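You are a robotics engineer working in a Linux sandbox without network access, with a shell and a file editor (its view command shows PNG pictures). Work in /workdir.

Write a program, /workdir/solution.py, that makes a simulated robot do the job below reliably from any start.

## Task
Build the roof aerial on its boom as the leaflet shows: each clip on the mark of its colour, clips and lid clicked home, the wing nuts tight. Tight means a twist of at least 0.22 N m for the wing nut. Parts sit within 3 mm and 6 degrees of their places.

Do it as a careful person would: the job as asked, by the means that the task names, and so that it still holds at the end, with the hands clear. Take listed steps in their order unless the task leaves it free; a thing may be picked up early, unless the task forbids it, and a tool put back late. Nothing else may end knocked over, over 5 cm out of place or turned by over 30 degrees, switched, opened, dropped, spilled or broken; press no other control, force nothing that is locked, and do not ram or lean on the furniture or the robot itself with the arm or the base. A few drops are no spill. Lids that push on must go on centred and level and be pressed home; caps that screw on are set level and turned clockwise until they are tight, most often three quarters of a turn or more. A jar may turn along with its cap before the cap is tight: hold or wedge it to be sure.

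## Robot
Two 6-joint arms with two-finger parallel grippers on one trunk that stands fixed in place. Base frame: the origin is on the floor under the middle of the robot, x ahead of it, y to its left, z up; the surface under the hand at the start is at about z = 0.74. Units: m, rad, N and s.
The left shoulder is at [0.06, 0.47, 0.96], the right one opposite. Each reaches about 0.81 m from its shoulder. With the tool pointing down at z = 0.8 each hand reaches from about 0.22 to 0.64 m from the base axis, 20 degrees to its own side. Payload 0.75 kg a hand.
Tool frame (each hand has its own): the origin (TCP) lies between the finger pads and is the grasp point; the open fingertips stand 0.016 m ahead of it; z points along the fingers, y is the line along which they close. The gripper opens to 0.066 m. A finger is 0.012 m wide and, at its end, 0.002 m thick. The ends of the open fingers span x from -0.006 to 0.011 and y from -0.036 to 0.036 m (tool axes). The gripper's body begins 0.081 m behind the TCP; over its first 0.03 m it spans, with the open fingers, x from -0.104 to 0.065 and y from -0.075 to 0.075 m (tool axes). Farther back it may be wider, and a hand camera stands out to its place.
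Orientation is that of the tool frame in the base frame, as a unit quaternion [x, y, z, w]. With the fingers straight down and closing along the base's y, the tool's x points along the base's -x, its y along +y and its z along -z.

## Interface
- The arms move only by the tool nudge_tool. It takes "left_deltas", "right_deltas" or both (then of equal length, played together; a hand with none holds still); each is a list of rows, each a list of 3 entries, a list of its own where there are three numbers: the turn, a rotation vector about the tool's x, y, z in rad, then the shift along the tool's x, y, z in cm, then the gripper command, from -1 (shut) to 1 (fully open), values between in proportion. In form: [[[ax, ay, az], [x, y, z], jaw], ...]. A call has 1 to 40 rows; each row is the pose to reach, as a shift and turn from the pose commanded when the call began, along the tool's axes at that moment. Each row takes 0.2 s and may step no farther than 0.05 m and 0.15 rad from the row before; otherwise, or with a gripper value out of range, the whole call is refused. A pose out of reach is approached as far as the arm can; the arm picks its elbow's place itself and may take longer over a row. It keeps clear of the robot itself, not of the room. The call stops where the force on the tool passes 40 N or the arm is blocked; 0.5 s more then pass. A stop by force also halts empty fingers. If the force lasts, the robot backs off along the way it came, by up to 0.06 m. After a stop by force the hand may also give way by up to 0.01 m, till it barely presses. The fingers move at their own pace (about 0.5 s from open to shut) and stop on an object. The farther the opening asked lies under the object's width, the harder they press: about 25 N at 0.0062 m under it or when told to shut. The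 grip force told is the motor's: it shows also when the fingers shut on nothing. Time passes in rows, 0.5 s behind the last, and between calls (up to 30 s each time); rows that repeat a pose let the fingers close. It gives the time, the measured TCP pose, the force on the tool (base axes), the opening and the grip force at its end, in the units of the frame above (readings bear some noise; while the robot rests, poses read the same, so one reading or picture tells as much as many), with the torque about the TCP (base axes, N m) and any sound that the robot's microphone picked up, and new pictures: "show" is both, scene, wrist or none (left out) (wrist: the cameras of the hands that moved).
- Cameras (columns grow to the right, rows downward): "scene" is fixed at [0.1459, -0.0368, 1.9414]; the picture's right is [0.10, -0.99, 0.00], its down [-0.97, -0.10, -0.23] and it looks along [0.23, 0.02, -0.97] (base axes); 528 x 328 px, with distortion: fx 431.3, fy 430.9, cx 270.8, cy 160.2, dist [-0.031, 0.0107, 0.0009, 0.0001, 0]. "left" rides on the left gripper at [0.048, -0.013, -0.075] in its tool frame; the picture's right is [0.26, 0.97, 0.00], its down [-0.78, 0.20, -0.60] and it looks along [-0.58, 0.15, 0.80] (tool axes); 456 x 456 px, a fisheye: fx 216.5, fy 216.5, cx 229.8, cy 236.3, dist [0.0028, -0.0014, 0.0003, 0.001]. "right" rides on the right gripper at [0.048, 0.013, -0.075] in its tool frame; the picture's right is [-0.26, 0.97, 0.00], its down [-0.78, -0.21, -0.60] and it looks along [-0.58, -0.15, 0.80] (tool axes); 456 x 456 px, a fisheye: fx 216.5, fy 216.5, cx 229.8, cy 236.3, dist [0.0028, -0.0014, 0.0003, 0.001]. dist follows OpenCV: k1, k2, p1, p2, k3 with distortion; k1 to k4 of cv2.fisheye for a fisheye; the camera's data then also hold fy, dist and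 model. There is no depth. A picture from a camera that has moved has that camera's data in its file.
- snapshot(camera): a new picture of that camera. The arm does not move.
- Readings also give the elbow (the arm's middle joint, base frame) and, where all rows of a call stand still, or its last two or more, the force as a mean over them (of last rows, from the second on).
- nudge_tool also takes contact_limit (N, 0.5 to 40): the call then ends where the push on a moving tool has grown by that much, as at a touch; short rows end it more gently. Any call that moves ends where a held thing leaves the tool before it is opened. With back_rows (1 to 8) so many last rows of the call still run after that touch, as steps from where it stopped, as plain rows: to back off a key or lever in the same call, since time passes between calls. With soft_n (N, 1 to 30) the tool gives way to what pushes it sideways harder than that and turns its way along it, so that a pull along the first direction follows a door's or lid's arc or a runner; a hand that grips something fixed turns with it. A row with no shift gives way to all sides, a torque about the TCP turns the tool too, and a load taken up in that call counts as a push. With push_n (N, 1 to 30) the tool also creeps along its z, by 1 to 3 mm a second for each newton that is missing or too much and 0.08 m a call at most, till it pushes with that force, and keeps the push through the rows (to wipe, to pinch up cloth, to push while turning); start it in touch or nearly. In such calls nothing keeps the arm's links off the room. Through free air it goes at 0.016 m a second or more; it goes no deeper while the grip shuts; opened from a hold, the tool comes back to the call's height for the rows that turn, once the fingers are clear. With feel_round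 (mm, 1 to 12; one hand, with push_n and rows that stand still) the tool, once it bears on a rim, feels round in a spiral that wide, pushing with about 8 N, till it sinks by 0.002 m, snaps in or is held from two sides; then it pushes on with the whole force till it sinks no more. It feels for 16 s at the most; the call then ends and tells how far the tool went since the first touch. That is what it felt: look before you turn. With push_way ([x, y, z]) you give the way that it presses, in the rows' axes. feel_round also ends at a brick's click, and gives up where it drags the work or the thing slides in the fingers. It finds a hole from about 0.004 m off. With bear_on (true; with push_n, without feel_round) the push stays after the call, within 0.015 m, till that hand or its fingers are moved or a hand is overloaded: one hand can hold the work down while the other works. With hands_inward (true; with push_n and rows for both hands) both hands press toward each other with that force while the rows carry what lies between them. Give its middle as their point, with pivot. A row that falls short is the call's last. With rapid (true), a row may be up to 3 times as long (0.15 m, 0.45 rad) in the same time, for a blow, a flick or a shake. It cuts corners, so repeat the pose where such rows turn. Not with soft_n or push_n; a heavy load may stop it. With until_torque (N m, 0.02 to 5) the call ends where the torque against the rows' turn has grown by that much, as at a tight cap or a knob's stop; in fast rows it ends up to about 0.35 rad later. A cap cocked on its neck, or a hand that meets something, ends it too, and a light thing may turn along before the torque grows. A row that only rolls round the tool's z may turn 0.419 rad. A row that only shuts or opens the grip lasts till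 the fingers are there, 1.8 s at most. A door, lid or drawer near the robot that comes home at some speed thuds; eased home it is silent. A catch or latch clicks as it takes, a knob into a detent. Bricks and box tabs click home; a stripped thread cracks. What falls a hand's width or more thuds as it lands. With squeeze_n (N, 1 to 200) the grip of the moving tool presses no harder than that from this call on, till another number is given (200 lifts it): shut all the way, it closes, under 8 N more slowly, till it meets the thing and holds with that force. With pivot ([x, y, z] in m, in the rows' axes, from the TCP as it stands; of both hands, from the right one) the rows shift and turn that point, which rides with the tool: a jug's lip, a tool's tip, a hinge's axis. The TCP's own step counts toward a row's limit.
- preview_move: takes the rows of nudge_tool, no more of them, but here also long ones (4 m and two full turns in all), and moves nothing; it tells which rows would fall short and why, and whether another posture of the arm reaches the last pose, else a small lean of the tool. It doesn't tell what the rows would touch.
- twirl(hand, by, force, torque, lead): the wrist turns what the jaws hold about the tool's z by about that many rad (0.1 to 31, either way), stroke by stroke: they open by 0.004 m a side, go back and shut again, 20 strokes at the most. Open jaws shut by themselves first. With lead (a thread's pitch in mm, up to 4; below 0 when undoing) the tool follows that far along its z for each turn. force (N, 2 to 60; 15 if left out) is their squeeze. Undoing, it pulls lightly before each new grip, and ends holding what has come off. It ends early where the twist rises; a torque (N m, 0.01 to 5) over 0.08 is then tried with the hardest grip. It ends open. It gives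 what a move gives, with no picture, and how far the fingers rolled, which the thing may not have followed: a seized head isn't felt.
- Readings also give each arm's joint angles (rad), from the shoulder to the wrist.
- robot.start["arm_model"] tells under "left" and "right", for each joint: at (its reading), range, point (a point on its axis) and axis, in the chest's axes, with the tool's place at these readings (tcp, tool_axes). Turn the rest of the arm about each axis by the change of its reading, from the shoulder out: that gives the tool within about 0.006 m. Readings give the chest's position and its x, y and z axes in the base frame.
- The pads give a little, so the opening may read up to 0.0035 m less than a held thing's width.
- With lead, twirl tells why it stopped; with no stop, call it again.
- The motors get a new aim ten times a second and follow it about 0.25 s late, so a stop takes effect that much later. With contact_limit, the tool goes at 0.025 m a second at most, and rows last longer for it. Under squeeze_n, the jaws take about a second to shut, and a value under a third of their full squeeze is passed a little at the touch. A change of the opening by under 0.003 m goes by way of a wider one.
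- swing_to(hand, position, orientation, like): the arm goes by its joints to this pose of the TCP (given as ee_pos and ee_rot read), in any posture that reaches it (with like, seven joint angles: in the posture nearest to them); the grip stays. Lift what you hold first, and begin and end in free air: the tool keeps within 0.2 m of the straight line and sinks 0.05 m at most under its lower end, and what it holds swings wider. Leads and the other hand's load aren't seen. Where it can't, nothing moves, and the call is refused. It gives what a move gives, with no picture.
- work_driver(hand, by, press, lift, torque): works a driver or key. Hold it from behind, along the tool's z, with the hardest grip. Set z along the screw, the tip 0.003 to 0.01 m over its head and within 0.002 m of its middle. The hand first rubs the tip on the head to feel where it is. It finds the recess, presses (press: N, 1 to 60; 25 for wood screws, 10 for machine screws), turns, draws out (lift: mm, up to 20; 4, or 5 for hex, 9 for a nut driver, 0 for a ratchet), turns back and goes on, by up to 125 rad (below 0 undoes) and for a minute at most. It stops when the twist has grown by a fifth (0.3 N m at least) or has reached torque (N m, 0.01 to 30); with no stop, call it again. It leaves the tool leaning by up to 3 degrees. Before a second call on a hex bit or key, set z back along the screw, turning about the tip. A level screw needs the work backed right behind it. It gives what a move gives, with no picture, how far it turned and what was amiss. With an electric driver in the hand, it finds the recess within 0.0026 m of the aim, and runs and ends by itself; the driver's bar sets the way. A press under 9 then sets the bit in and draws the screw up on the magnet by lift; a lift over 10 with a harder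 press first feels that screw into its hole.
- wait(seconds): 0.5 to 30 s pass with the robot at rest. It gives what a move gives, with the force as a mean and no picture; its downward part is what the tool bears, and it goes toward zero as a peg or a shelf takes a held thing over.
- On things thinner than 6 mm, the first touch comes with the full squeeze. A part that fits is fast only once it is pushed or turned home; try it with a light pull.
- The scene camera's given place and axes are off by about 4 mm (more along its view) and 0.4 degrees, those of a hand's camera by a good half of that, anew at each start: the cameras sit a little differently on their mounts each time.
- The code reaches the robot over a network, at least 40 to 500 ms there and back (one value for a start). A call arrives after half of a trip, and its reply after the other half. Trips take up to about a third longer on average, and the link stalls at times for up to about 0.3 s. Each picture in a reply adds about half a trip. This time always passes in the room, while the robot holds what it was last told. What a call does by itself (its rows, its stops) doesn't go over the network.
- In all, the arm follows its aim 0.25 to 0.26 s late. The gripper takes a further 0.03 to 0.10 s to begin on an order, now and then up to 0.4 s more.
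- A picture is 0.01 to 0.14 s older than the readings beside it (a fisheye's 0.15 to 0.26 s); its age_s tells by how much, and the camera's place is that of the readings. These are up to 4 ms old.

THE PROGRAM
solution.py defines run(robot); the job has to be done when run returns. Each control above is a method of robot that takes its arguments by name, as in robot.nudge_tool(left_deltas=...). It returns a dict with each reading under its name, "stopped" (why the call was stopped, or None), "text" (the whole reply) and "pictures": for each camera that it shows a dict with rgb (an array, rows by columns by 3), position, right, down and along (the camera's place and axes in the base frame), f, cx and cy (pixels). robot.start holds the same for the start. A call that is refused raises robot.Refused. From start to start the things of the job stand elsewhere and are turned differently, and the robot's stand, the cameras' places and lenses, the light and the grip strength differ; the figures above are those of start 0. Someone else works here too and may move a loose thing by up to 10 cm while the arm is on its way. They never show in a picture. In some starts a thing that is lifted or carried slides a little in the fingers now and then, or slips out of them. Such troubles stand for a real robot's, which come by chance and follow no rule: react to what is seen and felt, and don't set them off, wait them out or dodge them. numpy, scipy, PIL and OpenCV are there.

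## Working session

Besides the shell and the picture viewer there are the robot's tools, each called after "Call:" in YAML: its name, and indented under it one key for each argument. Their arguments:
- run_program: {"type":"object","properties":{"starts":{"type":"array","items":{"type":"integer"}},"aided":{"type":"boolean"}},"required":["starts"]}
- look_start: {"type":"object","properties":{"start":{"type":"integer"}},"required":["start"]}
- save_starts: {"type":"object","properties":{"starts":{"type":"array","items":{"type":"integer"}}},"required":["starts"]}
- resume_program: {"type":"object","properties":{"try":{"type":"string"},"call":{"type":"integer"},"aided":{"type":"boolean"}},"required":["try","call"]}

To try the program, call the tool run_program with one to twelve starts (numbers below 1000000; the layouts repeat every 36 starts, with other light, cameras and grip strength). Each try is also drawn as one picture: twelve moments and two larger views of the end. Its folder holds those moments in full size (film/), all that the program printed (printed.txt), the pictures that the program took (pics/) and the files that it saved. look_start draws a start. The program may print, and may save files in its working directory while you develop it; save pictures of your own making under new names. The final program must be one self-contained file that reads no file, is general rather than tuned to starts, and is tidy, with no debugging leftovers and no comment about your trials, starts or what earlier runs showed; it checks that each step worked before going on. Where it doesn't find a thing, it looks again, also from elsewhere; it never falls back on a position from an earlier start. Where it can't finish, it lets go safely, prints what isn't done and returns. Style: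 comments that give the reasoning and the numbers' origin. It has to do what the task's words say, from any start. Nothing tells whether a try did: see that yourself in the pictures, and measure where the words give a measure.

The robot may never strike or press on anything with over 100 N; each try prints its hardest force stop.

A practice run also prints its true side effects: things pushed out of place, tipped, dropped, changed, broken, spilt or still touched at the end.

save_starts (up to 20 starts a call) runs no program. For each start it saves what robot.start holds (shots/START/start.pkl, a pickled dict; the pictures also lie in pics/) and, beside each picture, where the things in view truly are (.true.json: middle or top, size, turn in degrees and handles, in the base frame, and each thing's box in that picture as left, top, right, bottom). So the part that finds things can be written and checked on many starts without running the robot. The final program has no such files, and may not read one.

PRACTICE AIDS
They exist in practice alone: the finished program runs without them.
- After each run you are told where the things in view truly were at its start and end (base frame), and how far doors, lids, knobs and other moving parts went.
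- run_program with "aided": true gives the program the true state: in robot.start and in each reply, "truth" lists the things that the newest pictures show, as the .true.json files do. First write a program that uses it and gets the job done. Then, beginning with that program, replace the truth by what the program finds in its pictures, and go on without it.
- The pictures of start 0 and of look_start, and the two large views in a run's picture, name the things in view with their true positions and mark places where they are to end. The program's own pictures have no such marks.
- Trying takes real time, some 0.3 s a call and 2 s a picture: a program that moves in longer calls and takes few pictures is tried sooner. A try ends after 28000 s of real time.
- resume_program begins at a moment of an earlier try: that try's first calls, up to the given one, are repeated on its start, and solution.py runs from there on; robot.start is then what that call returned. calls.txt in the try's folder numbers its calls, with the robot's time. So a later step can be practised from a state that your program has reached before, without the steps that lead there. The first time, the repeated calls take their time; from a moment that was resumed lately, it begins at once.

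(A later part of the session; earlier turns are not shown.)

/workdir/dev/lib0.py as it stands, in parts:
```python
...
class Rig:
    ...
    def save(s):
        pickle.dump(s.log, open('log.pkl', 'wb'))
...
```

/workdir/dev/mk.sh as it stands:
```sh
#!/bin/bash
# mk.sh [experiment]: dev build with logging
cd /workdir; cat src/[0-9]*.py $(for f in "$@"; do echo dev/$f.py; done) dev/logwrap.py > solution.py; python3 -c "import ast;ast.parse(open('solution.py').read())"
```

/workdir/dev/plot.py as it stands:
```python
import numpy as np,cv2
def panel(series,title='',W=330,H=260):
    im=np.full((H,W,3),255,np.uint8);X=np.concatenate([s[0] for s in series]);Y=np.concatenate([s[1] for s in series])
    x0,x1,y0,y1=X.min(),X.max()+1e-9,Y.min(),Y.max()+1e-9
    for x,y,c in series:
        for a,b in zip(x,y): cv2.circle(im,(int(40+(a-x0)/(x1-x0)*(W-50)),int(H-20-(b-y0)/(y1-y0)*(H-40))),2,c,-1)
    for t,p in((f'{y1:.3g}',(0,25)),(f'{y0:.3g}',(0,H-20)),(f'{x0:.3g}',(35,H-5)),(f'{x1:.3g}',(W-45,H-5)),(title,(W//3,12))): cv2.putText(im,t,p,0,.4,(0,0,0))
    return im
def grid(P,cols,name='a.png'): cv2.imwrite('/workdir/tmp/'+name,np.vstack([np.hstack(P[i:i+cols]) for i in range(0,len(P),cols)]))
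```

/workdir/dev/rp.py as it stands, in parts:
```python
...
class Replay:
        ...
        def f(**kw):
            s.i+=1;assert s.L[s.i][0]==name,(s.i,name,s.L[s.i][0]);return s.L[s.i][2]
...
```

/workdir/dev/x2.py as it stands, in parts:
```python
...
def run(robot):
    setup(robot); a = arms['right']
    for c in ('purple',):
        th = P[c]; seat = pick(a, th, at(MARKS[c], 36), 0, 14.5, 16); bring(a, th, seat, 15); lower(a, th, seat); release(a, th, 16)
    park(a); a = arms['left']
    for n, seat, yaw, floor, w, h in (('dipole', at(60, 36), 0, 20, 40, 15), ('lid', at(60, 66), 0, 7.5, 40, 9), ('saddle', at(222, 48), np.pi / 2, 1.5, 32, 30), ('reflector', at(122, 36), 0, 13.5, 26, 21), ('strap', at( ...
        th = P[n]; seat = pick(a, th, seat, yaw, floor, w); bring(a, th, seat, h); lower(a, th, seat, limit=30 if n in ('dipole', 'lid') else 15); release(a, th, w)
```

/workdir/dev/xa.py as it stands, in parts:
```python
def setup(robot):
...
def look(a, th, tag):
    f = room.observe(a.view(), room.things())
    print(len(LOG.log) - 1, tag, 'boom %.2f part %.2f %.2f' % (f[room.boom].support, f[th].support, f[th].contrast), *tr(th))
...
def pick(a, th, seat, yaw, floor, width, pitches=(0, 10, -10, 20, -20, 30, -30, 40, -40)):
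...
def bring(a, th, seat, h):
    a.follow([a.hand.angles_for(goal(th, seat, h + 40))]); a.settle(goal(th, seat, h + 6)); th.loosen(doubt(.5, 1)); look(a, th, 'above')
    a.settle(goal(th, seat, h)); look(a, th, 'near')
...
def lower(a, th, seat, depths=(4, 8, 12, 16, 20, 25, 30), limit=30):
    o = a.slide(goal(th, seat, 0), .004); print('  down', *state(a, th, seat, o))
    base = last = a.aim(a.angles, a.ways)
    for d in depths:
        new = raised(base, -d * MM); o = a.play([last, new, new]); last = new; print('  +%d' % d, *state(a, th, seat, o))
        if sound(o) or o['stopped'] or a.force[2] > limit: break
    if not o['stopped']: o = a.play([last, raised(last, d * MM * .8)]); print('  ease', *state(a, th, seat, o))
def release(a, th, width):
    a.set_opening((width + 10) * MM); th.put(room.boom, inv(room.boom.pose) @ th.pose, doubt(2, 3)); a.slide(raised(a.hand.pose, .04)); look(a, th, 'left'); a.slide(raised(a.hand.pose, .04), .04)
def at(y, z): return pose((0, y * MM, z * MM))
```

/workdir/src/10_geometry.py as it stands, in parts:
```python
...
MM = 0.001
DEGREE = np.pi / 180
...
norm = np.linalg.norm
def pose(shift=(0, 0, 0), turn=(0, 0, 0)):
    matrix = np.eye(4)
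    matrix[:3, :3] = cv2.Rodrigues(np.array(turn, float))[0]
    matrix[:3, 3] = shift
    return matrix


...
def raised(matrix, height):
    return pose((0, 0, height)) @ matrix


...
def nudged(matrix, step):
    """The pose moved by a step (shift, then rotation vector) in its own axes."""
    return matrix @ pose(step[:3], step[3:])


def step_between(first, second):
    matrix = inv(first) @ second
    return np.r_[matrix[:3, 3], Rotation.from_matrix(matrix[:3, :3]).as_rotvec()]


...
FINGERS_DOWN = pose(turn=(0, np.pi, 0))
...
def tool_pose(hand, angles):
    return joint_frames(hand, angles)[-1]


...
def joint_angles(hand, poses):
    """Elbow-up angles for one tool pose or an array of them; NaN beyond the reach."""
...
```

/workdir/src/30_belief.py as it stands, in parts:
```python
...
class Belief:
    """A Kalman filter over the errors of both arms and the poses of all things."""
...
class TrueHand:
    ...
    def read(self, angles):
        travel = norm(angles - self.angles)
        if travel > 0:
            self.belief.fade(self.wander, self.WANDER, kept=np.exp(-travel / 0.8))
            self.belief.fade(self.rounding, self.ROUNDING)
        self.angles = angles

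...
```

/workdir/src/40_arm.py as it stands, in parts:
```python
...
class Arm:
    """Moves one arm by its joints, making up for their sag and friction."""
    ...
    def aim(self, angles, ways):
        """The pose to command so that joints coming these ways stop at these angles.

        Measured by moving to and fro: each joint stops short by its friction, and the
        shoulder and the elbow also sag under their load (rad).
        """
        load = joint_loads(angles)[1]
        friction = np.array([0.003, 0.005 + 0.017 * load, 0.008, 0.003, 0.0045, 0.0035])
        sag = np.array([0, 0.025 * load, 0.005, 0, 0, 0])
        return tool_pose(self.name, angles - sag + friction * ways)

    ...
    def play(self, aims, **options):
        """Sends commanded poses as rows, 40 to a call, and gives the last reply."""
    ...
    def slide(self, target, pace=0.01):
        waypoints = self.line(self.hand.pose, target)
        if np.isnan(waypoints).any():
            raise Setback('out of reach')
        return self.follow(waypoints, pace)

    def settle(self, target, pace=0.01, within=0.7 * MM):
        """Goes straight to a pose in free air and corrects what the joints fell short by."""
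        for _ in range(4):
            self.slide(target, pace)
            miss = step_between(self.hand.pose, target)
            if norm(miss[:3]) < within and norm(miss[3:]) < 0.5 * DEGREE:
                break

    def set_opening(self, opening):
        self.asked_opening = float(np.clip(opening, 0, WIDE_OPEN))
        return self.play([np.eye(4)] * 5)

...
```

```bash
cd /workdir && cat > dev/t2.py <<'E'
from rp import *
import io,contextlib
f0=Arm.follow;OUT=[]
def follow(self,w,pace=.04):
    q0=self.angles;w0=self.ways;r=f0(self,w,pace);OUT.append((solution.LOG.r.i,(w[-1]-q0)*1e3,w0,self.ways,(self.angles-w[-1])*1e3,step_between(tool_pose(self.name,w[-1]),tool_pose(self.name,self.angles))[:3]*1e3));return r
Arm.follow=follow
with contextlib.redirect_stdout(io.StringIO()): run(Replay(sys.argv[1]))
for i,d,w0,w1,e,c in OUT[8:]: print(i,' '.join('%6.1f%s%5.1f |'%(np.clip(a,-99,99),'*' if u!=v else ' ',b) for a,b,u,v in zip(d,e,w0,w1)),c)
E
python3 dev/t2.py 010_start0 | head -48
```

```text
15   99.0  -2.7 |   99.0  -2.3 |  -99.0   6.4 |   12.0*  7.0 |   99.0* -2.7 |   99.0*  0.3 | [ 0.3 -0.8  0.7]
17  -99.0*  7.0 |  -99.0*  5.4 |   99.0* -1.4 |   -7.0* -5.0 |  -99.0* -2.6 |  -99.0*  9.0 | [-1.1  0.7  0.9]
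18   99.0* -0.1 |   99.0* -9.2 |  -99.0*  5.9 |   45.8*  3.2 |  -99.0  -2.6 |   99.0* -2.6 | [-0.1 -0.8 -2.5]
19    0.4   2.6 |   99.0   1.5 |   50.7* -5.7 |   -2.9* -6.1 |  -99.0   4.5 |    2.4   0.6 | [ 1.   0.5 -0.6]
21   -1.7* -3.3 |   21.0  -2.0 |   11.7   5.3 |    1.2*  0.8 |  -32.8 -10.2 |    3.0   3.0 | [-0.7  1.2  0.3]
22    3.3*  1.7 |    1.9   3.1 |   -5.4* -4.6 |   -0.6   1.6 |   10.3*  8.7 |   -3.0*  3.0 | [ 0.3 -1.1  0.4]
23   -1.7* -3.3 |   -3.1* -1.9 |    4.6*  2.4 |   -1.6* -1.4 |   -8.7* -7.3 |   -3.0  -8.0 | [-0.5  1.8 -0.3]
24    3.3*  0.7 |    1.9*  0.1 |   -2.4*  2.4 |    1.4*  5.6 |    7.3* -0.3 |    8.0*  4.0 | [ 0.1 -1.5  0.6]
25   -0.8   1.8 |   43.5  -0.5 |    1.6* -1.6 |   -5.6*  0.6 |  -47.4*  5.4 |   -3.9* -8.1 | [ 0.4 -0.9 -0.6]
26   -1.8* -1.2 |    0.5   1.5 |    1.6  -1.6 |   -0.5  -6.5 |   -5.3   0.3 |    8.1* 10.9 | [-0.8  1.3  0.3]
27    1.2* -1.2 |   -1.5* -2.5 |    1.6   0.4 |    6.5*  5.5 |   -0.3  -1.7 |  -10.9*-10.1 | [ 0.7  0.3 -1. ]
28    1.2   3.8 |    2.5* -0.5 |   -0.4   3.4 |   -5.4* -3.6 |    1.7* -1.7 |   10.1*  2.9 | [ 0.  -1.5  0.5]
30    0.2   1.8 |  -99.0*  3.1 |  -75.3* -3.7 |    0.9* -2.9 |   99.0   0.8 |   -1.3* -5.7 | [0.8 0.3 0.4]
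32  -99.0* -3.7 |   99.0* -2.9 |  -99.0   5.9 |   43.4   2.6 |   99.0  -3.3 |  -99.0   3.3 | [-0.3 -1.7  0. ]
33    3.4* -0.4 |   50.5   0.5 |   29.0* -1.0 |   -1.5*  3.5 |  -77.8* -2.2 |   -6.7  -4.3 | [-0.3  0.8 -0. ]
34    0.4  -0.4 |   -0.5   2.5 |    1.0   1.0 |   -3.5  -5.5 |    2.2*  4.8 |    4.3*  0.7 | [ 0.6 -2.   1.5]
35    0.4  -0.4 |   -2.5*  0.5 |   -1.0*-10.0 |    5.5*  6.5 |   -4.8*  2.8 |   -0.7   4.7 | [-1.5  2.6 -2.4]
36    0.4  -0.4 |   -0.5  -3.5 |   10.0* 10.0 |   -6.5* -7.5 |   -2.8  -4.2 |   -4.7* -4.3 | [ 0.6 -2.5  0.8]
38    4.1  -0.1 |   16.4* -0.4 |  -13.5*  0.5 |   -9.0   6.0 |    4.0* -0.0 |   44.9*  7.1 | [ 0.7  0.7 -0.1]
39    0.4  -0.4 |    0.5   4.5 |   -0.6  -7.4 |   -5.9  -3.1 |   -0.2   5.2 |   -7.1* -4.9 | [-1.  -0.1  0.4]
40    0.4  -0.4 |   -4.5*  1.5 |    7.4* -0.4 |    3.1*  3.9 |   -5.3* -1.7 |    4.9* -0.9 | [0.1 0.5 0.7]
41    0.4  -0.4 |   -1.5  -3.5 |    0.4   4.6 |   -3.9* -0.1 |    1.7* -1.7 |    0.9   0.1 | [ 0.4 -0.6 -0.6]
43   -1.0* -1.0 |   26.8* -0.8 |    5.2  -0.2 |    4.7* -0.7 |  -33.9*  0.9 |   -4.8* -2.2 | [-0.4 -0.5 -0.5]
47    0.1  -4.1 |  -60.9*  1.9 |  -30.8* -4.2 |   -1.0*  1.0 |   91.7*  7.3 |    2.4* -1.4 | [-1.  -1.7 -0.3]
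49    0.1  -0.1 |  -48.4  -3.6 |  -52.3   3.3 |   -0.8  -3.2 |   99.0   1.3 |    2.5   6.5 | [ 0.3 -1.  -0.9]
50  -99.0  -5.0 |  -99.0  10.4 |   99.0*  0.6 |  -59.0   7.0 |   99.0  -9.6 |  -99.0*-17.0 | [-2.2  0.2  2.7]
51   71.1* -3.1 |   99.0* -7.7 |  -99.0*  0.9 |   54.5*  3.5 |  -99.0  -5.9 |   99.0*  0.3 | [-1.7  0.3 -3.5]
52    3.7  -0.7 |   99.0   0.5 |   63.0* -0.0 |   -3.1* -1.9 |  -99.0   1.7 |   -0.7   2.7 | [0.3 0.7 0.2]
54    2.8  -2.8 |   15.8   0.2 |    9.2  -1.2 |   -2.6   0.6 |  -28.0   4.0 |   -1.1*-10.9 | [ 0.1  1.2 -0.2]
55    2.7   3.3 |   -0.2   3.2 |    1.2   0.8 |   -0.5   0.5 |   -4.0   2.0 |   10.9*  5.1 | [ 1.6 -1.3  1.8]
56   -3.3*  1.3 |   -3.2* -1.8 |   -0.8*-11.2 |   -0.5  -4.5 |   -2.0   2.0 |   -5.1*  5.1 | [-3.9 -0.9 -3.6]
57   -1.3  -0.7 |    1.8* -1.8 |   11.2* 14.8 |    4.5*  5.5 |   -2.0 -10.0 |   -5.1  -5.9 | [3.2 0.3 2.8]
58    0.8* -0.8 |   41.1  -1.1 |   -8.9* -5.1 |   -5.3*  0.3 |  -35.4   3.4 |    5.8*  1.2 | [-1.5 -0.1 -1.8]
59    0.8  -0.8 |    1.1   1.9 |    5.1* -0.1 |   -0.2   0.2 |   -3.4   2.4 |   -1.2* -3.8 | [0.7 0.5 0.8]
60    0.8  -0.8 |   -1.9* -1.1 |    0.1   5.9 |   -0.2   0.2 |   -2.4  -4.6 |    3.8*  3.2 | [1.  0.6 0.9]
61    0.8   1.2 |    1.1* -1.1 |   -5.9* -3.1 |   -0.2  -3.8 |    4.6*  0.4 |   -3.2*  3.2 | [-1.2 -0.3 -1.3]
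63   -0.7  -1.3 |  -99.0* -5.3 |  -89.9  11.9 |    0.2  -0.2 |   99.0  -5.8 |   -1.1  -2.9 | [1.9 1.1 0.8]
65   99.0  -4.0 |   99.0* -1.7 |  -99.0  -3.6 |   22.9*  1.1 |   99.0   5.2 |   99.0*  4.3 | [-1.3  1.4 -2.1]
66    4.1  -0.1 |   38.4   7.6 |   51.1* -9.1 |   -0.1   0.1 |  -90.3*  1.3 |   -5.5* -2.5 | [-1.1 -0.7  1.5]
67    0.1  -0.1 |   -7.6* -3.4 |    9.1   2.9 |   -0.1   4.1 |   -1.4  -4.6 |    2.5* -4.5 | [ 0.1 -0.9 -1.1]
68    0.1   0.9 |    3.4*  2.6 |   -2.9* -4.1 |   -4.1* -4.9 |    4.6*  9.4 |    4.5   0.5 | [0.5 1.  0.3]
69   -0.9* -2.1 |   -2.6* -4.4 |    4.1*  4.9 |    4.9*  4.1 |   -9.4* -7.6 |   -0.5   7.5 | [-0.8 -0.2 -1.1]
71   10.2*  3.8 |   21.7*  0.3 |  -19.3*  1.3 |  -22.2* -5.8 |   13.4* -1.4 |   12.1  -0.1 | [ 0.8 -0.6  0.6]
72   -3.9* -3.1 |   -0.2   0.2 |   -1.2   0.2 |    5.7*  1.3 |    1.6   0.4 |    0.1  -0.1 | [-0.8  1.2  0.1]
73    3.1*  1.9 |   -0.2   4.2 |   -0.2  -5.8 |   -1.3* -2.7 |   -0.4   5.4 |    0.1  -0.1 | [ 0.3 -0.4  0.7]
74   -1.9* -3.1 |   -4.2*  0.2 |    5.8*  3.2 |    2.6*  2.4 |   -5.4* -1.6 |    0.1   1.9 | [-0.4  1.4  0.9]
76    2.4* -0.4 |   19.0* -3.0 |   13.9   4.1 |   -3.8*  3.8 |  -34.2  -3.8 |   -0.5  -2.5 | [ 0.3 -0.4 -0.5]
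80   -0.3   0.3 |  -50.1*  3.1 |  -42.8*-16.2 |   -0.0   0.0 |   92.9* 13.1 |   -0.3   1.3 | [-0.8 -1.2 -3. ]
```

```bash
cd /workdir && cat > dev/t3.py <<'E'
from rp import *
import io,contextlib
f0=Arm.follow;OUT=[]
def follow(self,w,pace=.04):
    q0=self.angles;w0=self.ways;r=f0(self,w,pace);row=solution.LOG.r.L[solution.LOG.r.i][1][self.name+'_deltas'][-1]
    a=self.aim(q0,w0);f=lambda d,r:joint_angles(self.name,a@pose(np.array(d)/100,r))
    OUT.append((self.angles-w[-1],f(np.round(row[1],1),row[0])-f(row[1],row[0]),f(row[1],np.round(row[0],2))-f(row[1],row[0]),(self.ways-w0)*1e-3,np.where(abs(w[-1]-q0)<.0008,q0-w[-1],0),np.full(6,norm(w[-1]-q0))));return r
Arm.follow=follow
with contextlib.redirect_stdout(io.StringIO()): run(Replay(sys.argv[1]))
O=np.array(OUT);O=O[O[:,5,0]<.1]
np.set_printoptions(precision=2)
for j in range(6):
    A=O[:,1:4,j];y=O[:,0,j]-O[:,4,j];c=np.linalg.lstsq(A,y,rcond=None)[0];print(j,c,y.std()*1e3,(y-A@c).std()*1e3)
E
python3 dev/t3.py 010_start0
```

```text
0 [0.03 0.01 0.67] 1.7783908432574895 1.5502473381543695
1 [-0.25  0.53  0.09] 5.062308938860759 4.926035323502176
2 [0.34 0.2  1.87] 4.9294704504409514 4.071542238212045
3 [17.86  0.1   1.24] 3.7907755106976513 3.0939892956373587
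4 [1.28 0.25 0.83] 4.748615178951139 4.212162633755315
5 [0.85 0.44 0.76] 5.558126168949424 5.014044156802779
```

```bash
cd /workdir && cat > dev/x3.py <<'E'
def run(robot):
    a = Arm(robot, 'right', Belief()); a.follow([joint_angles('right', pose((.45, -.2, .86)) @ FINGERS_DOWN)])
    q0 = a.angles; c0 = joint_angles('right', a.aim(a.angles, a.ways)); c = c0; R = []
    def go(d):
        nonlocal c
        a.play([tool_pose('right', c), tool_pose('right', c + d), tool_pose('right', c + d)]); c = c + d; R.append(np.r_[c - c0, a.angles - q0] * 1e3)
    for i in range(6): go(np.zeros(6))
    for j, s in ((5, 3), (3, 3), (0, 2), (4, 3), (2, 5)):
        for sg in [1] * 8 + [-1] * 8: go(np.eye(6)[j] * s * sg * 1e-3)
    for i in range(16): go(np.array([20, 80, -60, 20, -30, 30]) * 1e-3 * (-1) ** i)
    np.save('R.npy', R)
E
dev/mk.sh x3
```

```text
(no output)
```

Call:
run_program:
  starts: [0]
  aided: true

```text
start 0: the program ran to its end; ended at 106 s after 103 calls; force stops 0; side effects: none; picture: runs/011_start0/film.png
truly, at the start (base frame, m): flat reflector middle [0.34, 0.206, 0.75], turned -15.0 degrees; mast saddle middle [0.536, 0.501, 0.748], turned -5.0 degrees; mast strap middle [0.4, 0.517, 0.747], turned -169.0 degrees; red director middle [0.552, -0.362, 0.753], turned -3.0 degrees; orange director middle [0.327, -0.193, 0.753], turned -11.0 degrees; yellow director middle [0.658, -0.227, 0.753], turned 104.0 degrees; green director middle [0.557, -0.101, 0.753], turned -151.0 degrees; blue director middle [0.675, -0.367, 0.753], turned 54.0 degrees; purple director middle [0.397, -0.181, 0.753], turned 178.0 degrees; white director middle [0.452, -0.434, 0.753], turned 122.0 degrees; folded dipole middle [0.525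, 0.422, 0.758], turned -84.0 degrees; dipole lid middle [0.568, 0.16, 0.752], turned -131.0 degrees; wing nut middle [0.425, 0.25, 0.751], turned 122.0 degrees; wing nut middle [0.709, 0.36, 0.751], turned -36.0 degrees; wing nut middle [0.607, 0.555, 0.751], turned 47.0 degrees; aerial boom middle [0.485, 0.06, 0.792], turned -90.0 degrees
truly, at the end (base frame, m): flat reflector middle [0.34, 0.206, 0.75], turned -15.0 degrees; mast saddle middle [0.536, 0.501, 0.748], turned -5.0 degrees; mast strap middle [0.4, 0.517, 0.747], turned -169.0 degrees; red director middle [0.552, -0.362, 0.753], turned -3.0 degrees; orange director middle [0.327, -0.193, 0.753], turned -11.0 degrees; yellow director middle [0.658, -0.227, 0.753], turned 104.0 degrees; green director middle [0.557, -0.101, 0.753], turned -151.0 degrees; blue director middle [0.675, -0.367, 0.753], turned 54.0 degrees; purple director middle [0.397, -0.181, 0.753], turned 178.0 degrees; white director middle [0.452, -0.434, 0.753], turned 122.0 degrees; folded dipole middle [0.525, 0.422, 0.758], turned -84.0 degrees; dipole lid middle [0.568, 0.16, 0.752], turned -131.0 degrees; wing nut middle [0.425, 0.25, 0.751], turned 122.0 degrees; wing nut middle [0.709, 0.36, 0.751], turned -36.0 degrees; wing nut middle [0.607, 0.555, 0.751], turned 47.0 degrees; aerial boom middle [0.485, 0.06, 0.792], turned -90.0 degrees
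calls 104 pics 3 cpu 0
```

```bash
cd /workdir/dev && python3 - <<'E'
from plot import *
R=np.load('../runs/011_start0/R.npy');i=np.arange(86)
grid([panel([(i,R[:86,j],(0,0,255)),(i,R[:86,6+j],(255,0,0))],'j%d'%(j+1),W=500,H=240) for j in range(6)],3)
print(R[86:,6:].T.round(0))
E
```

```text
[[ 16.   2.  17.   0.  17.   2.  16.   2.  16.  -2.  14.   0.  17.   0.
   17.  -2.]
 [ 80.  43.  85.  43.  82.  43.  77.  42.  80.  38.  78.  40.  78.  38.
   80.  38.]
 [-65. -23. -72. -19. -65. -21. -58. -19. -65. -17. -61. -16. -59. -16.
  -65. -12.]
 [ 19.   3.  16.   3.  17.   2.  16.   0.  12.   5.  19.   0.  14.   2.
   14.   7.]
 [-30.  -5. -25. -11. -28.  -4. -33.  -9. -26.  -7. -26. -11. -30.  -9.
  -26. -11.]
 [ 30.   6.  30.   2.  28.   4.  30.   4.  30.  -1.  25.   0.  32.   2.
   30.  -3.]]
```

View /workdir/tmp/a.png

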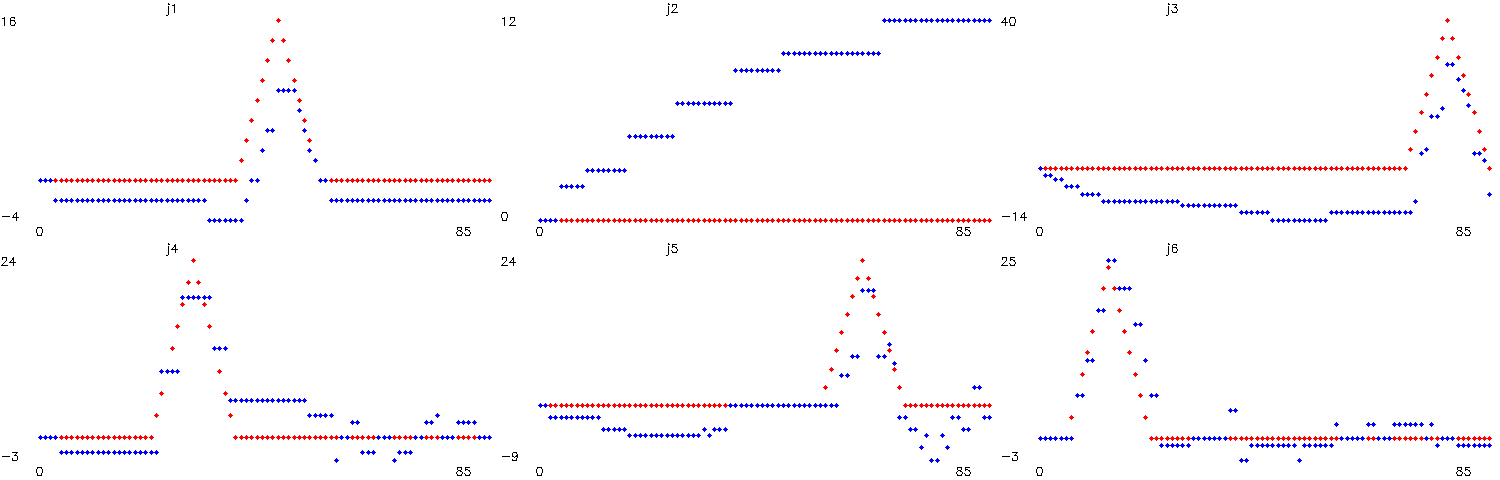

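```bash
cd /workdir && python3 - <<'E'
s=open('src/40_arm.py').read()
s=s.replace("[0.003, 0.005 + 0.017 * load, 0.008, 0.003, 0.0045, 0.0035]","[0.0024, 0.005 + 0.017 * load, 0.007, 0.0024, 0.004, 0.0025]")
old=s[s.index("    def settle"):s.index("    def set_opening")]
new='''    def settle(self, target, pace=0.01, within=1.0 * MM):
        """Goes straight to a pose in free air and corrects what the joints fell short by."""
        self.slide(target, pace)
        for _ in range(3):
            miss = step_between(self.hand.pose, target)
            if norm(miss[:3]) < within and norm(miss[3:]) < 0.7 * DEGREE:
                break
            # Every move scatters by some 0.6 mm, so half of a small miss is mere chance.
            self.slide(nudged(self.hand.pose, miss * (0.5 if norm(miss[:3]) < 2.5 * MM else 0.9)))

'''
open('src/40_arm.py','w').write(s.replace(old,new))
E
cat > dev/x2.py <<'E'
USE = ('left',)
def run(robot):
    setup(robot); a = arms['left']
    for n, seat, yaw, floor, w, h in (('saddle', at(222, 48), np.pi / 2, 1.5, 32, 30), ('reflector', at(122, 36), 0, 13.5, 26, 21), ('strap', at(222, 64), np.pi / 2, 5, 26, 14)):
        th = P[n]; seat = pick(a, th, seat, yaw, floor, w); bring(a, th, seat, h); lower(a, th, seat, (4, 8, 12), limit=15); release(a, th, w)
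    th = P['nut3']; seat = pick(a, th, at(264, 67), 0, 9, 33); bring(a, th, seat, 11); lower(a, th, raised(seat, .006), (3, 6, 9), limit=12); look(a, th, 'on')
E
dev/mk.sh xa x2
```

```text
(no output)
```

Call:
run_program:
  starts: [0]
  aided: true

```text
start 0: the program ran to its end; ended at 165 s after 110 calls; force stops 0; side effects: ae nut2 is still touched; picture: runs/012_start0/film.png
truly, at the start (base frame, m): flat reflector middle [0.34, 0.206, 0.75], turned -15.0 degrees; mast saddle middle [0.536, 0.501, 0.748], turned -5.0 degrees; mast strap middle [0.4, 0.517, 0.747], turned -169.0 degrees; red director middle [0.552, -0.362, 0.753], turned -3.0 degrees; orange director middle [0.327, -0.193, 0.753], turned -11.0 degrees; yellow director middle [0.658, -0.227, 0.753], turned 104.0 degrees; green director middle [0.557, -0.101, 0.753], turned -151.0 degrees; blue director middle [0.675, -0.367, 0.753], turned 54.0 degrees; purple director middle [0.397, -0.181, 0.753], turned 178.0 degrees; white director middle [0.452, -0.434, 0.753], turned 122.0 degrees; folded dipole middle [0.525, 0.422, 0.758], turned -84.0 degrees; dipole lid middle [0.568, 0.16, 0.752], turned -131.0 degrees; wing nut middle [0.425, 0.25, 0.751], turned 122.0 degrees; wing nut middle [0.709, 0.36, 0.751], turned -36.0 degrees; wing nut middle [0.607, 0.555, 0.751], turned 47.0 degrees; aerial boom middle [0.485, 0.06, 0.792], turned -90.0 degrees
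truly, at the end (base frame, m): flat reflector middle [0.486, 0.182, 0.787], turned 90.0 degrees; mast saddle middle [0.486, 0.282, 0.796], turned -90.0 degrees; mast strap middle [0.486, 0.281, 0.812], turned 90.0 degrees; red director middle [0.552, -0.362, 0.753], turned -3.0 degrees; orange director middle [0.327, -0.193, 0.753], turned -11.0 degrees; yellow director middle [0.658, -0.227, 0.753], turned 104.0 degrees; green director middle [0.557, -0.101, 0.753], turned -151.0 degrees; blue director middle [0.675, -0.367, 0.753], turned 54.0 degrees; purple director middle [0.397, -0.181, 0.753], turned 178.0 degrees; white director middle [0.452, -0.434, 0.753], turned 122.0 degrees; folded dipole middle [0.525, 0.422, 0.758], turned -84.0 degrees; dipole lid middle [0.568, 0.16, 0.752], turned -131.0 degrees; wing nut middle [0.425, 0.25, 0.751], turned 122.0 degrees; wing nut middle [0.709, 0.36, 0.751], turned -36.0 degrees; wing nut middle [0.486, 0.324, 0.824], turned 90.0 degrees; aerial boom middle [0.485, 0.06, 0.793], turned -90.0 degrees
.2 -0.4  0.2] F [-3.8 -0.7 11.6]  
39 left boom 0.94 part 0.93 0.51 true [486. 282. 796.] -90.0 0 est [486.  282.  795.5] -89.9 0.3
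--- reflector pitch 0
43 over boom 0.93 part 1.00 0.79 true [340. 206. 750.] -15.0 0 est [340.7 205.4 750.4] -14.8 0.0
miss [-0.4  0.1  0.3 -3.3 -2.8  0.1]
51 held 25.9 boom 0.97 part 0.98 0.69 true [342. 207. 860.] -15.0 0 est [341.7 207.6 858.8] -14.7 0.6
57 above boom 0.96 part 0.93 0.45 true [485. 182. 813.] 90.0 1 est [485.3 181.5 812.8] 89.7 0.4
59 near boom 0.96 part 0.96 0.46 true [485. 182. 807.] 90.0 0 est [485.1 181.9 807.1] -269.9 0.2
  down [0.2 0.  1. ] [-0.  -0.1  0.1] F [ 0.3 -1.   1.1]  
  +4 [ 0.3 -0.  -0.1] [-0.  -0.1  0. ] F [-2.1  1.1 11.3]  
  +8 [ 0.7 -0.3 -0.1] [0. 0. 0.] F [-4.9  3.4 14.4]  
  +12 [ 1.1 -0.5 -0.1] [ 0.1  0.1 -0.1] F [-7.6  4.5 16.9]  
  ease [ 1.1 -0.5 -0.1] [ 0.1  0.1 -0.1] F [-2.8  2.1 12.1]  
67 left boom 0.96 part 0.96 0.55 true [486. 182. 786.] 90.0 0 est [485.4 181.7 787. ] 89.8 0.9
--- strap pitch 0
71 over boom 0.00 part 0.98 0.65 true [400. 517. 747.] -169.0 0 est [400.  517.3 747.2] -168.9 0.0
miss [ 0.2  0.6 -0.1 -3.4 -2.9  3.6]
76 held 25.4 boom 0.00 part 0.92 0.64 true [400. 518. 856.] -169.0 0 est [399.  517.9 856.3] -168.8 0.5
79 above boom 0.95 part 0.98 0.57 true [486. 282. 831.] 90.0 0 est [486.  281.7 831.7] 89.9 0.4
81 near boom 0.96 part 0.98 0.59 true [486. 282. 825.] 90.0 0 est [485.8 282.1 825.8] -269.9 0.4
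  down [-1.  -0.1  0.5] [ 0.1 -0.1 -0.1] F [ 1.6 -0.4  2.7]  
  +4 [ 0.  -0.5  0.5] [ 0.2  0.2 -0.1] F [-2.   0.7 10.9]  
  +8 [ 0.8 -0.8  0.5] [ 0.3  0.4 -0.1] F [-3.7  1.8 17.3]  
  ease [ 0.7 -0.2  0.2] [0.3 0.3 0. ] F [-2.8  0.2 12.4]  
88 left boom 0.95 part 0.98 0.52 true [486. 281. 811.] 90.0 0 est [485.9 281.2 811.9] 89.9 0.6
--- nut pitch 0
92 over boom 0.00 part 0.83 0.52 true [607. 555. 751.] 47.0 0 est [607.  555.2 750.9] 47.1 0.0
miss [-0.8 -0.3  0.4 -2.2 -4.7  1.3]
98 held 33.1 boom 0.00 part 0.88 0.37 true [607. 556. 862.] 47.0 0 est [607.3 555.9 862.9] 47.1 0.6
102 above boom 0.86 part 0.92 0.48 true [485. 324. 834.] 90.0 0 est [485.  323.8 834.7] 89.9 0.3
106 near boom 0.94 part 0.91 0.49 true [486. 324. 828.] 90.0 0 est [485.7 323.9 828.7] 90.0 0.2
  down [-0.2  0.7  0.5] [ 0.1 -0.2  0.1] F [ 0.1 -0.2  7.9]  
  +3 [0.4 0.5 0.5] [ 0.1 -0.   0.1] F [-0.8  1.1 13.3]  
  ease [0.4 0.5 0.5] [ 0.1 -0.   0.1] F [-3.1  1.3 10.2]  
110 on boom 0.85 part 0.93 0.41 true [486. 324. 824.] 90.0 1 est [485.7 323.6 824.4] -270.0 0.3
calls 111 pics 26 cpu 9
```

```bash
cd /workdir && cat > dev/x3.py <<'E'
def run(robot):
    def show(o):
        n = min((t for t in robot.snapshot(camera='left')['truth'] if 'nut' in t['name']), key=lambda t: -t['centre'][2])
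        print({k: v for k, v in o.items() if k not in robot.start and not k.startswith(('right', 'chest', 'left_'))}, o['stopped'], o['left_ee_pos'], o['left_joint angles'][6], o['left_torque'], o['left_contact_force'], o['left_grip_width'], n['centre'], n['yaw'], n['tilt'])
    show(robot.wait(seconds=.5))
    for by in (3.14, 6.28, 20):
        o = robot.twirl(hand='left', by=by, force=25, torque=.3, lead=1.5); show(o)
        if by < 4: print(o['text'][:300])
E
dev/mk.sh x3
```

```text
(no output)
```

Call:
resume_program:
  try: "012_start0"
  call: 110
  aided: true

```text
start 0: the program ran to its end; ended at 281 s after 8 calls; force stops 0; side effects: none; picture: runs/013_start0/film.png
truly, at the start (base frame, m): flat reflector middle [0.34, 0.206, 0.75], turned -15.0 degrees; mast saddle middle [0.536, 0.501, 0.748], turned -5.0 degrees; mast strap middle [0.4, 0.517, 0.747], turned -169.0 degrees; red director middle [0.552, -0.362, 0.753], turned -3.0 degrees; orange director middle [0.327, -0.193, 0.753], turned -11.0 degrees; yellow director middle [0.658, -0.227, 0.753], turned 104.0 degrees; green director middle [0.557, -0.101, 0.753], turned -151.0 degrees; blue director middle [0.675, -0.367, 0.753], turned 54.0 degrees; purple director middle [0.397, -0.181, 0.753], turned 178.0 degrees; white director middle [0.452, -0.434, 0.753], turned 122.0 degrees; folded dipole middle [0.525, 0.422, 0.758], turned -84.0 degrees; dipole lid middle [0.568, 0.16, 0.752], turned -131.0 degrees; wing nut middle [0.425, 0.25, 0.751], turned 122.0 degrees; wing nut middle [0.709, 0.36, 0.751], turned -36.0 degrees; wing nut middle [0.607, 0.555, 0.751], turned 47.0 degrees; aerial boom middle [0.485, 0.06, 0.792], turned -90.0 degrees
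truly, at the end (base frame, m): flat reflector middle [0.485, 0.182, 0.786], turned 90.0 degrees; mast saddle middle [0.485, 0.282, 0.796], turned -90.0 degrees; mast strap middle [0.485, 0.282, 0.811], turned 90.0 degrees; red director middle [0.552, -0.362, 0.753], turned -3.0 degrees; orange director middle [0.327, -0.193, 0.753], turned -11.0 degrees; yellow director middle [0.658, -0.227, 0.753], turned 104.0 degrees; green director middle [0.557, -0.101, 0.753], turned -151.0 degrees; blue director middle [0.675, -0.367, 0.753], turned 54.0 degrees; purple director middle [0.397, -0.181, 0.753], turned 178.0 degrees; white director middle [0.452, -0.434, 0.753], turned 122.0 degrees; folded dipole middle [0.525, 0.422, 0.758], turned -84.0 degrees; dipole lid middle [0.568, 0.16, 0.752], turned -131.0 degrees; wing nut middle [0.425, 0.25, 0.751], turned 122.0 degrees; wing nut middle [0.709, 0.36, 0.751], turned -36.0 degrees; wing nut middle [0.485, 0.324, 0.819], turned -72.0 degrees; aerial boom middle [0.485, 0.06, 0.792], turned -90.0 degrees
{} None [0.4888, 0.3243, 0.8377] 0.323 [0.07, 0.03, 0.0] [-1.7, 0.6, 9.6] 0.0331 [0.486, 0.324, 0.824] 90.0 1
{'fingers rolled': 3.142, 'strokes': 3} None [0.4865, 0.3237, 0.8413] 0.342 [-0.01, -0.08, -0.03] [-4.2, 1.3, -0.8] 0.066 [0.485, 0.324, 0.823] -88.0 0
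clock: 189.0
left_ee_pos: [0.4865, 0.3237, 0.8413]
left_ee_rot: [-0.028, 0.999, -0.019, -0.008]
left_contact_force: [-4.2, 1.3, -0.8]
left_mean force: [-2.91, 0.78, -0.23]
left_torque: [-0.01, -0.08, -0.03]
left_grip_width: 0.066
left_finger_force: 0.1
left_joint angles: [0.312, 0.494, 0.0, 1.62, 0.
{'fingers rolled': 6.283, 'strokes': 4} None [0.4848, 0.3249, 0.8388] 0.38 [-0.03, 0.0, 0.0] [-0.3, -0.3, -1.2] 0.0509 [0.485, 0.324, 0.822] -86.0 0
{'fingers rolled': 18.675, 'strokes': 7} None [0.4852, 0.3248, 0.8371] -2.531 [-0.01, -0.05, -0.01] [-1.9, 0.1, -0.1] 0.0509 [0.485, 0.324, 0.819] -72.0 0
calls 9 pics 5 cpu 0
```

```bash
cd /workdir && python3 - <<'E'
import pickle
L=pickle.load(open('runs/013_start0/log.pkl','rb'))
for n,k,o in L:
    if n=='twirl': print([l for l in o['text'].split('\n') if not l.startswith(('right','chest','left_'))],list(o)[-6:])
E
cat > dev/x3.py <<'E'
def run(robot):
    def show(o, tag=''):
        n = min((t for t in robot.snapshot(camera='left')['truth'] if 'nut' in t['name']), key=lambda t: -t['centre'][2])
        print(tag, o.get('heard', ''), o.get('fingers rolled', ''), o['stopped'], o['left_joint angles'][6], o['left_torque'], o['left_contact_force'], o['left_grip_width'], n['centre'][2], n['yaw'])
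    show(robot.nudge_tool(left_deltas=[[[0, 0, 0], [0, 0, 0.3], .5]] * 2 + [[[0, 0, 0], [0, 0, 0.3], -1]] * 5))
    for i in range(8):
        o = robot.nudge_tool(left_deltas=[[[0, 0, .03], [0, 0, 0], -1]] * 2); show(o, i)
    for i in range(8):
        o = robot.nudge_tool(left_deltas=[[[0, 0, .06], [0, 0, 0], -1]] * 2); show(o, i)
E
dev/mk.sh x3
```

```text
['clock: 189.0', 'fingers rolled: 3.142', 'strokes: 3'] ['chest position', 'chest axes', 'fingers rolled', 'strokes', 'truth', 'pictures']
['clock: 217.6', 'fingers rolled: 6.283', 'strokes: 4'] ['chest position', 'chest axes', 'fingers rolled', 'strokes', 'truth', 'pictures']
['clock: 281.1', 'fingers rolled: 18.675', 'strokes: 7'] ['chest position', 'chest axes', 'fingers rolled', 'strokes', 'truth', 'pictures']
```

Call:
resume_program:
  try: "013_start0"
  call: 118
  aided: true

```text
start 0: the program ran to its end; ended at 302 s after 34 calls; force stops 0; side effects: ae nut2 is still touched; picture: runs/014_start0/film.png
truly, at the start (base frame, m): flat reflector middle [0.34, 0.206, 0.75], turned -15.0 degrees; mast saddle middle [0.536, 0.501, 0.748], turned -5.0 degrees; mast strap middle [0.4, 0.517, 0.747], turned -169.0 degrees; red director middle [0.552, -0.362, 0.753], turned -3.0 degrees; orange director middle [0.327, -0.193, 0.753], turned -11.0 degrees; yellow director middle [0.658, -0.227, 0.753], turned 104.0 degrees; green director middle [0.557, -0.101, 0.753], turned -151.0 degrees; blue director middle [0.675, -0.367, 0.753], turned 54.0 degrees; purple director middle [0.397, -0.181, 0.753], turned 178.0 degrees; white director middle [0.452, -0.434, 0.753], turned 122.0 degrees; folded dipole middle [0.525, 0.422, 0.758], turned -84.0 degrees; dipole lid middle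 [0.568, 0.16, 0.752], turned -131.0 degrees; wing nut middle [0.425, 0.25, 0.751], turned 122.0 degrees; wing nut middle [0.709, 0.36, 0.751], turned -36.0 degrees; wing nut middle [0.607, 0.555, 0.751], turned 47.0 degrees; aerial boom middle [0.485, 0.06, 0.792], turned -90.0 degrees
truly, at the end (base frame, m): flat reflector middle [0.485, 0.181, 0.787], turned 90.0 degrees; mast saddle middle [0.485, 0.282, 0.796], turned -90.0 degrees; mast strap middle [0.485, 0.282, 0.812], turned 90.0 degrees; red director middle [0.552, -0.362, 0.753], turned -3.0 degrees; orange director middle [0.327, -0.193, 0.753], turned -11.0 degrees; yellow director middle [0.658, -0.227, 0.753], turned 104.0 degrees; green director middle [0.557, -0.101, 0.753], turned -151.0 degrees; blue director middle [0.675, -0.367, 0.753], turned 54.0 degrees; purple director middle [0.397, -0.181, 0.753], turned 178.0 degrees; white director middle [0.452, -0.434, 0.753], turned 122.0 degrees; folded dipole middle [0.525, 0.422, 0.758], turned -84.0 degrees; dipole lid middle [0.568, 0.16, 0.752], turned -131.0 degrees; wing nut middle [0.425, 0.25, 0.751], turned 122.0 degrees; wing nut middle [0.709, 0.36, 0.751], turned -36.0 degrees; wing nut middle [0.485, 0.324, 0.819], turned -104.0 degrees; aerial boom middle [0.485, 0.06, 0.793], turned -90.0 degrees
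   None -2.531 [0.13, 0.18, 0.01] [-3.4, 1.2, 3.6] 0.0331 0.819 -72.0
0   None -2.552 [0.13, 0.1, 0.0] [-3.9, 0.0, 4.0] 0.0331 0.819 -73.0
1   None -2.587 [0.15, 0.09, 0.02] [-3.7, 1.4, 3.0] 0.0331 0.819 -75.0
2   None -2.616 [0.12, 0.12, 0.05] [-3.0, 0.9, 3.0] 0.0331 0.819 -77.0
3   None -2.641 [0.09, 0.09, 0.03] [-4.0, 1.3, 2.9] 0.0331 0.819 -78.0
4   None -2.672 [0.12, 0.05, 0.03] [-4.0, 1.4, 3.9] 0.0331 0.819 -80.0
5   None -2.702 [0.09, 0.1, 0.03] [-1.3, -0.5, 6.3] 0.0331 0.819 -82.0
6   None -2.733 [0.06, 0.07, 0.01] [-4.4, 1.4, 3.6] 0.0331 0.819 -84.0
7   None -2.763 [0.1, 0.08, 0.04] [-1.0, 0.2, 5.2] 0.0331 0.819 -86.0
0   None -2.824 [0.06, 0.09, 0.01] [-1.9, 1.0, 5.9] 0.0331 0.819 -89.0
1   None -2.883 [0.04, 0.08, 0.01] [-4.0, 1.0, 4.2] 0.0331 0.819 -92.0
2   None -2.943 [-0.02, 0.08, 0.0] [-1.3, 0.7, 4.5] 0.0331 0.819 -96.0
3   None -3.004 [0.01, 0.07, 0.01] [-1.8, 0.9, 4.2] 0.0331 0.819 -99.0
4   None -3.053 [-0.25, 0.01, 0.09] [-4.1, 1.8, 1.3] 0.0331 0.819 -102.0
5   None -3.053 [-0.23, -0.04, 0.01] [-3.5, 3.4, 1.8] 0.0331 0.819 -102.0
6   None -3.053 [-0.3, -0.07, 0.05] [-5.0, 2.4, -0.3] 0.0331 0.819 -103.0
7   None -3.054 [-0.25, 0.05, 0.07] [-3.0, 2.9, 0.2] 0.0331 0.819 -104.0
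calls 35 pics 18 cpu 0
```

```bash
cd /workdir && cat > dev/x3.py <<'E'
def run(robot):
    def nut():
        n = min((t for t in robot.snapshot(camera='left')['truth'] if 'nut' in t['name']), key=lambda t: -t['centre'][2]); return n['centre'][2], n['yaw']
    def roll(a, jaw, step=.4, **k):
        n = int(abs(a) / step) + 1
        return robot.nudge_tool(left_deltas=[[[0, 0, a * (i + 1) / n], [0, 0, 0], jaw] for i in range(n)], **k)
    def jaw(j): return robot.nudge_tool(left_deltas=[[[0, 0, 0], [0, 0, 0], j]] * 2)
    for s in range(4):
        t0 = jaw(.4)['clock']; roll(-np.pi, .4); o = jaw(-1); print('\nstroke', o['clock'] - t0, o['left_grip_width']); q0 = o['left_joint angles'][6]; hi = 0
        for i in range(24):
            o = roll(np.pi / 24, -1); lag = np.pi / 24 * (i + 1) - (q0 - o['left_joint angles'][6]); print('%.0f/%.2f' % (lag * 1e3, o['left_torque'][2]), o.get('heard', ''), end='')
            hi += o['left_torque'][2] > .12 or hi > 0
            if hi: print(nut(), o['left_grip_width'], o['stopped'])
            if hi > 7 or o['left_torque'][2] > 1: return
E
dev/mk.sh x3
```

```text
(no output)
```

Call:
resume_program:
  try: "013_start0"
  call: 118
  aided: true

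```text
start 0: the program ran to its end; ended at 372 s after 103 calls; force stops 0; side effects: ae nut2 is still touched; picture: runs/015_start0/film.png
truly, at the start (base frame, m): flat reflector middle [0.34, 0.206, 0.75], turned -15.0 degrees; mast saddle middle [0.536, 0.501, 0.748], turned -5.0 degrees; mast strap middle [0.4, 0.517, 0.747], turned -169.0 degrees; red director middle [0.552, -0.362, 0.753], turned -3.0 degrees; orange director middle [0.327, -0.193, 0.753], turned -11.0 degrees; yellow director middle [0.658, -0.227, 0.753], turned 104.0 degrees; green director middle [0.557, -0.101, 0.753], turned -151.0 degrees; blue director middle [0.675, -0.367, 0.753], turned 54.0 degrees; purple director middle [0.397, -0.181, 0.753], turned 178.0 degrees; white director middle [0.452, -0.434, 0.753], turned 122.0 degrees; folded dipole middle [0.525, 0.422, 0.758], turned -84.0 degrees; dipole lid middle [0.568, 0.16, 0.752], turned -131.0 degrees; wing nut middle [0.425, 0.25, 0.751], turned 122.0 degrees; wing nut middle [0.709, 0.36, 0.751], turned -36.0 degrees; wing nut middle [0.607, 0.555, 0.751], turned 47.0 degrees; aerial boom middle [0.485, 0.06, 0.792], turned -90.0 degrees
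truly, at the end (base frame, m): flat reflector middle [0.485, 0.182, 0.787], turned 90.0 degrees; mast saddle middle [0.485, 0.283, 0.796], turned -90.0 degrees; mast strap middle [0.485, 0.283, 0.812], turned 90.0 degrees; red director middle [0.552, -0.362, 0.753], turned -3.0 degrees; orange director middle [0.327, -0.193, 0.753], turned -11.0 degrees; yellow director middle [0.658, -0.227, 0.753], turned 104.0 degrees; green director middle [0.557, -0.101, 0.753], turned -151.0 degrees; blue director middle [0.675, -0.367, 0.753], turned 54.0 degrees; purple director middle [0.397, -0.181, 0.753], turned 178.0 degrees; white director middle [0.452, -0.434, 0.753], turned 122.0 degrees; folded dipole middle [0.525, 0.422, 0.758], turned -84.0 degrees; dipole lid middle [0.568, 0.16, 0.752], turned -131.0 degrees; wing nut middle [0.425, 0.25, 0.751], turned 122.0 degrees; wing nut middle [0.709, 0.36, 0.751], turned -36.0 degrees; wing nut middle [0.486, 0.324, 0.818], turned 82.0 degrees; aerial boom middle [0.485, 0.06, 0.793], turned -90.0 degrees

stroke 3.3999999999999773 0.0331
17/0.06 19/0.08 16/0.06 23/0.07 22/0.04 22/0.06 21/0.04 22/0.07 24/0.02 24/0.05 21/0.06 19/0.05 23/0.04 26/0.05 20/0.03 22/0.03 21/0.02 15/0.04 22/0.06 21/0.06 17/0.03 21/0.05 21/0.05 18/0.08 
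stroke 3.3999999999999773 0.0331
14/0.07 16/0.02 16/0.06 18/0.04 17/0.07 15/0.03 16/0.05 17/0.02 16/0.03 18/0.06 11/0.03 16/0.07 11/0.08 18/0.03 14/0.04 15/0.05 16/0.07 14/0.03 16/0.11 18/0.01 14/0.07 18/0.04 14/0.10 20/0.05 
stroke 3.900000000000034 0.0331
14/0.06 16/0.01 9/0.01 11/0.04 10/0.06 12/0.09 14/0.04 12/0.01 12/0.03 11/0.03 14/0.06 13/0.05 16/0.03 13/0.06 7/0.07 10/0.05 10/0.08 12/0.05 10/0.08 11/0.06 12/0.07 11/0.07 14/0.03 16/0.06 
stroke 3.400000000000034 0.0331
19/0.09 21/0.11 20/0.12 20/0.21 (0.818, 81.0) 0.0331 None
26/0.24 (0.818, 74.0) 0.0329 None
26/0.25 (0.818, 70.0) 0.0329 None
17/0.12 (0.818, 70.0) 0.0326 None
12/0.05 (0.818, 70.0) 0.0312 None
4/-0.03 (0.818, 82.0) 0.0 stopped in row 1 (left hand): the held thing left the tool; the commanded pose is now the measured one
11/0.03 (0.818, 82.0) 0.0 None
16/0.01 (0.818, 82.0) 0.0 None
calls 104 pics 9 cpu 0
```

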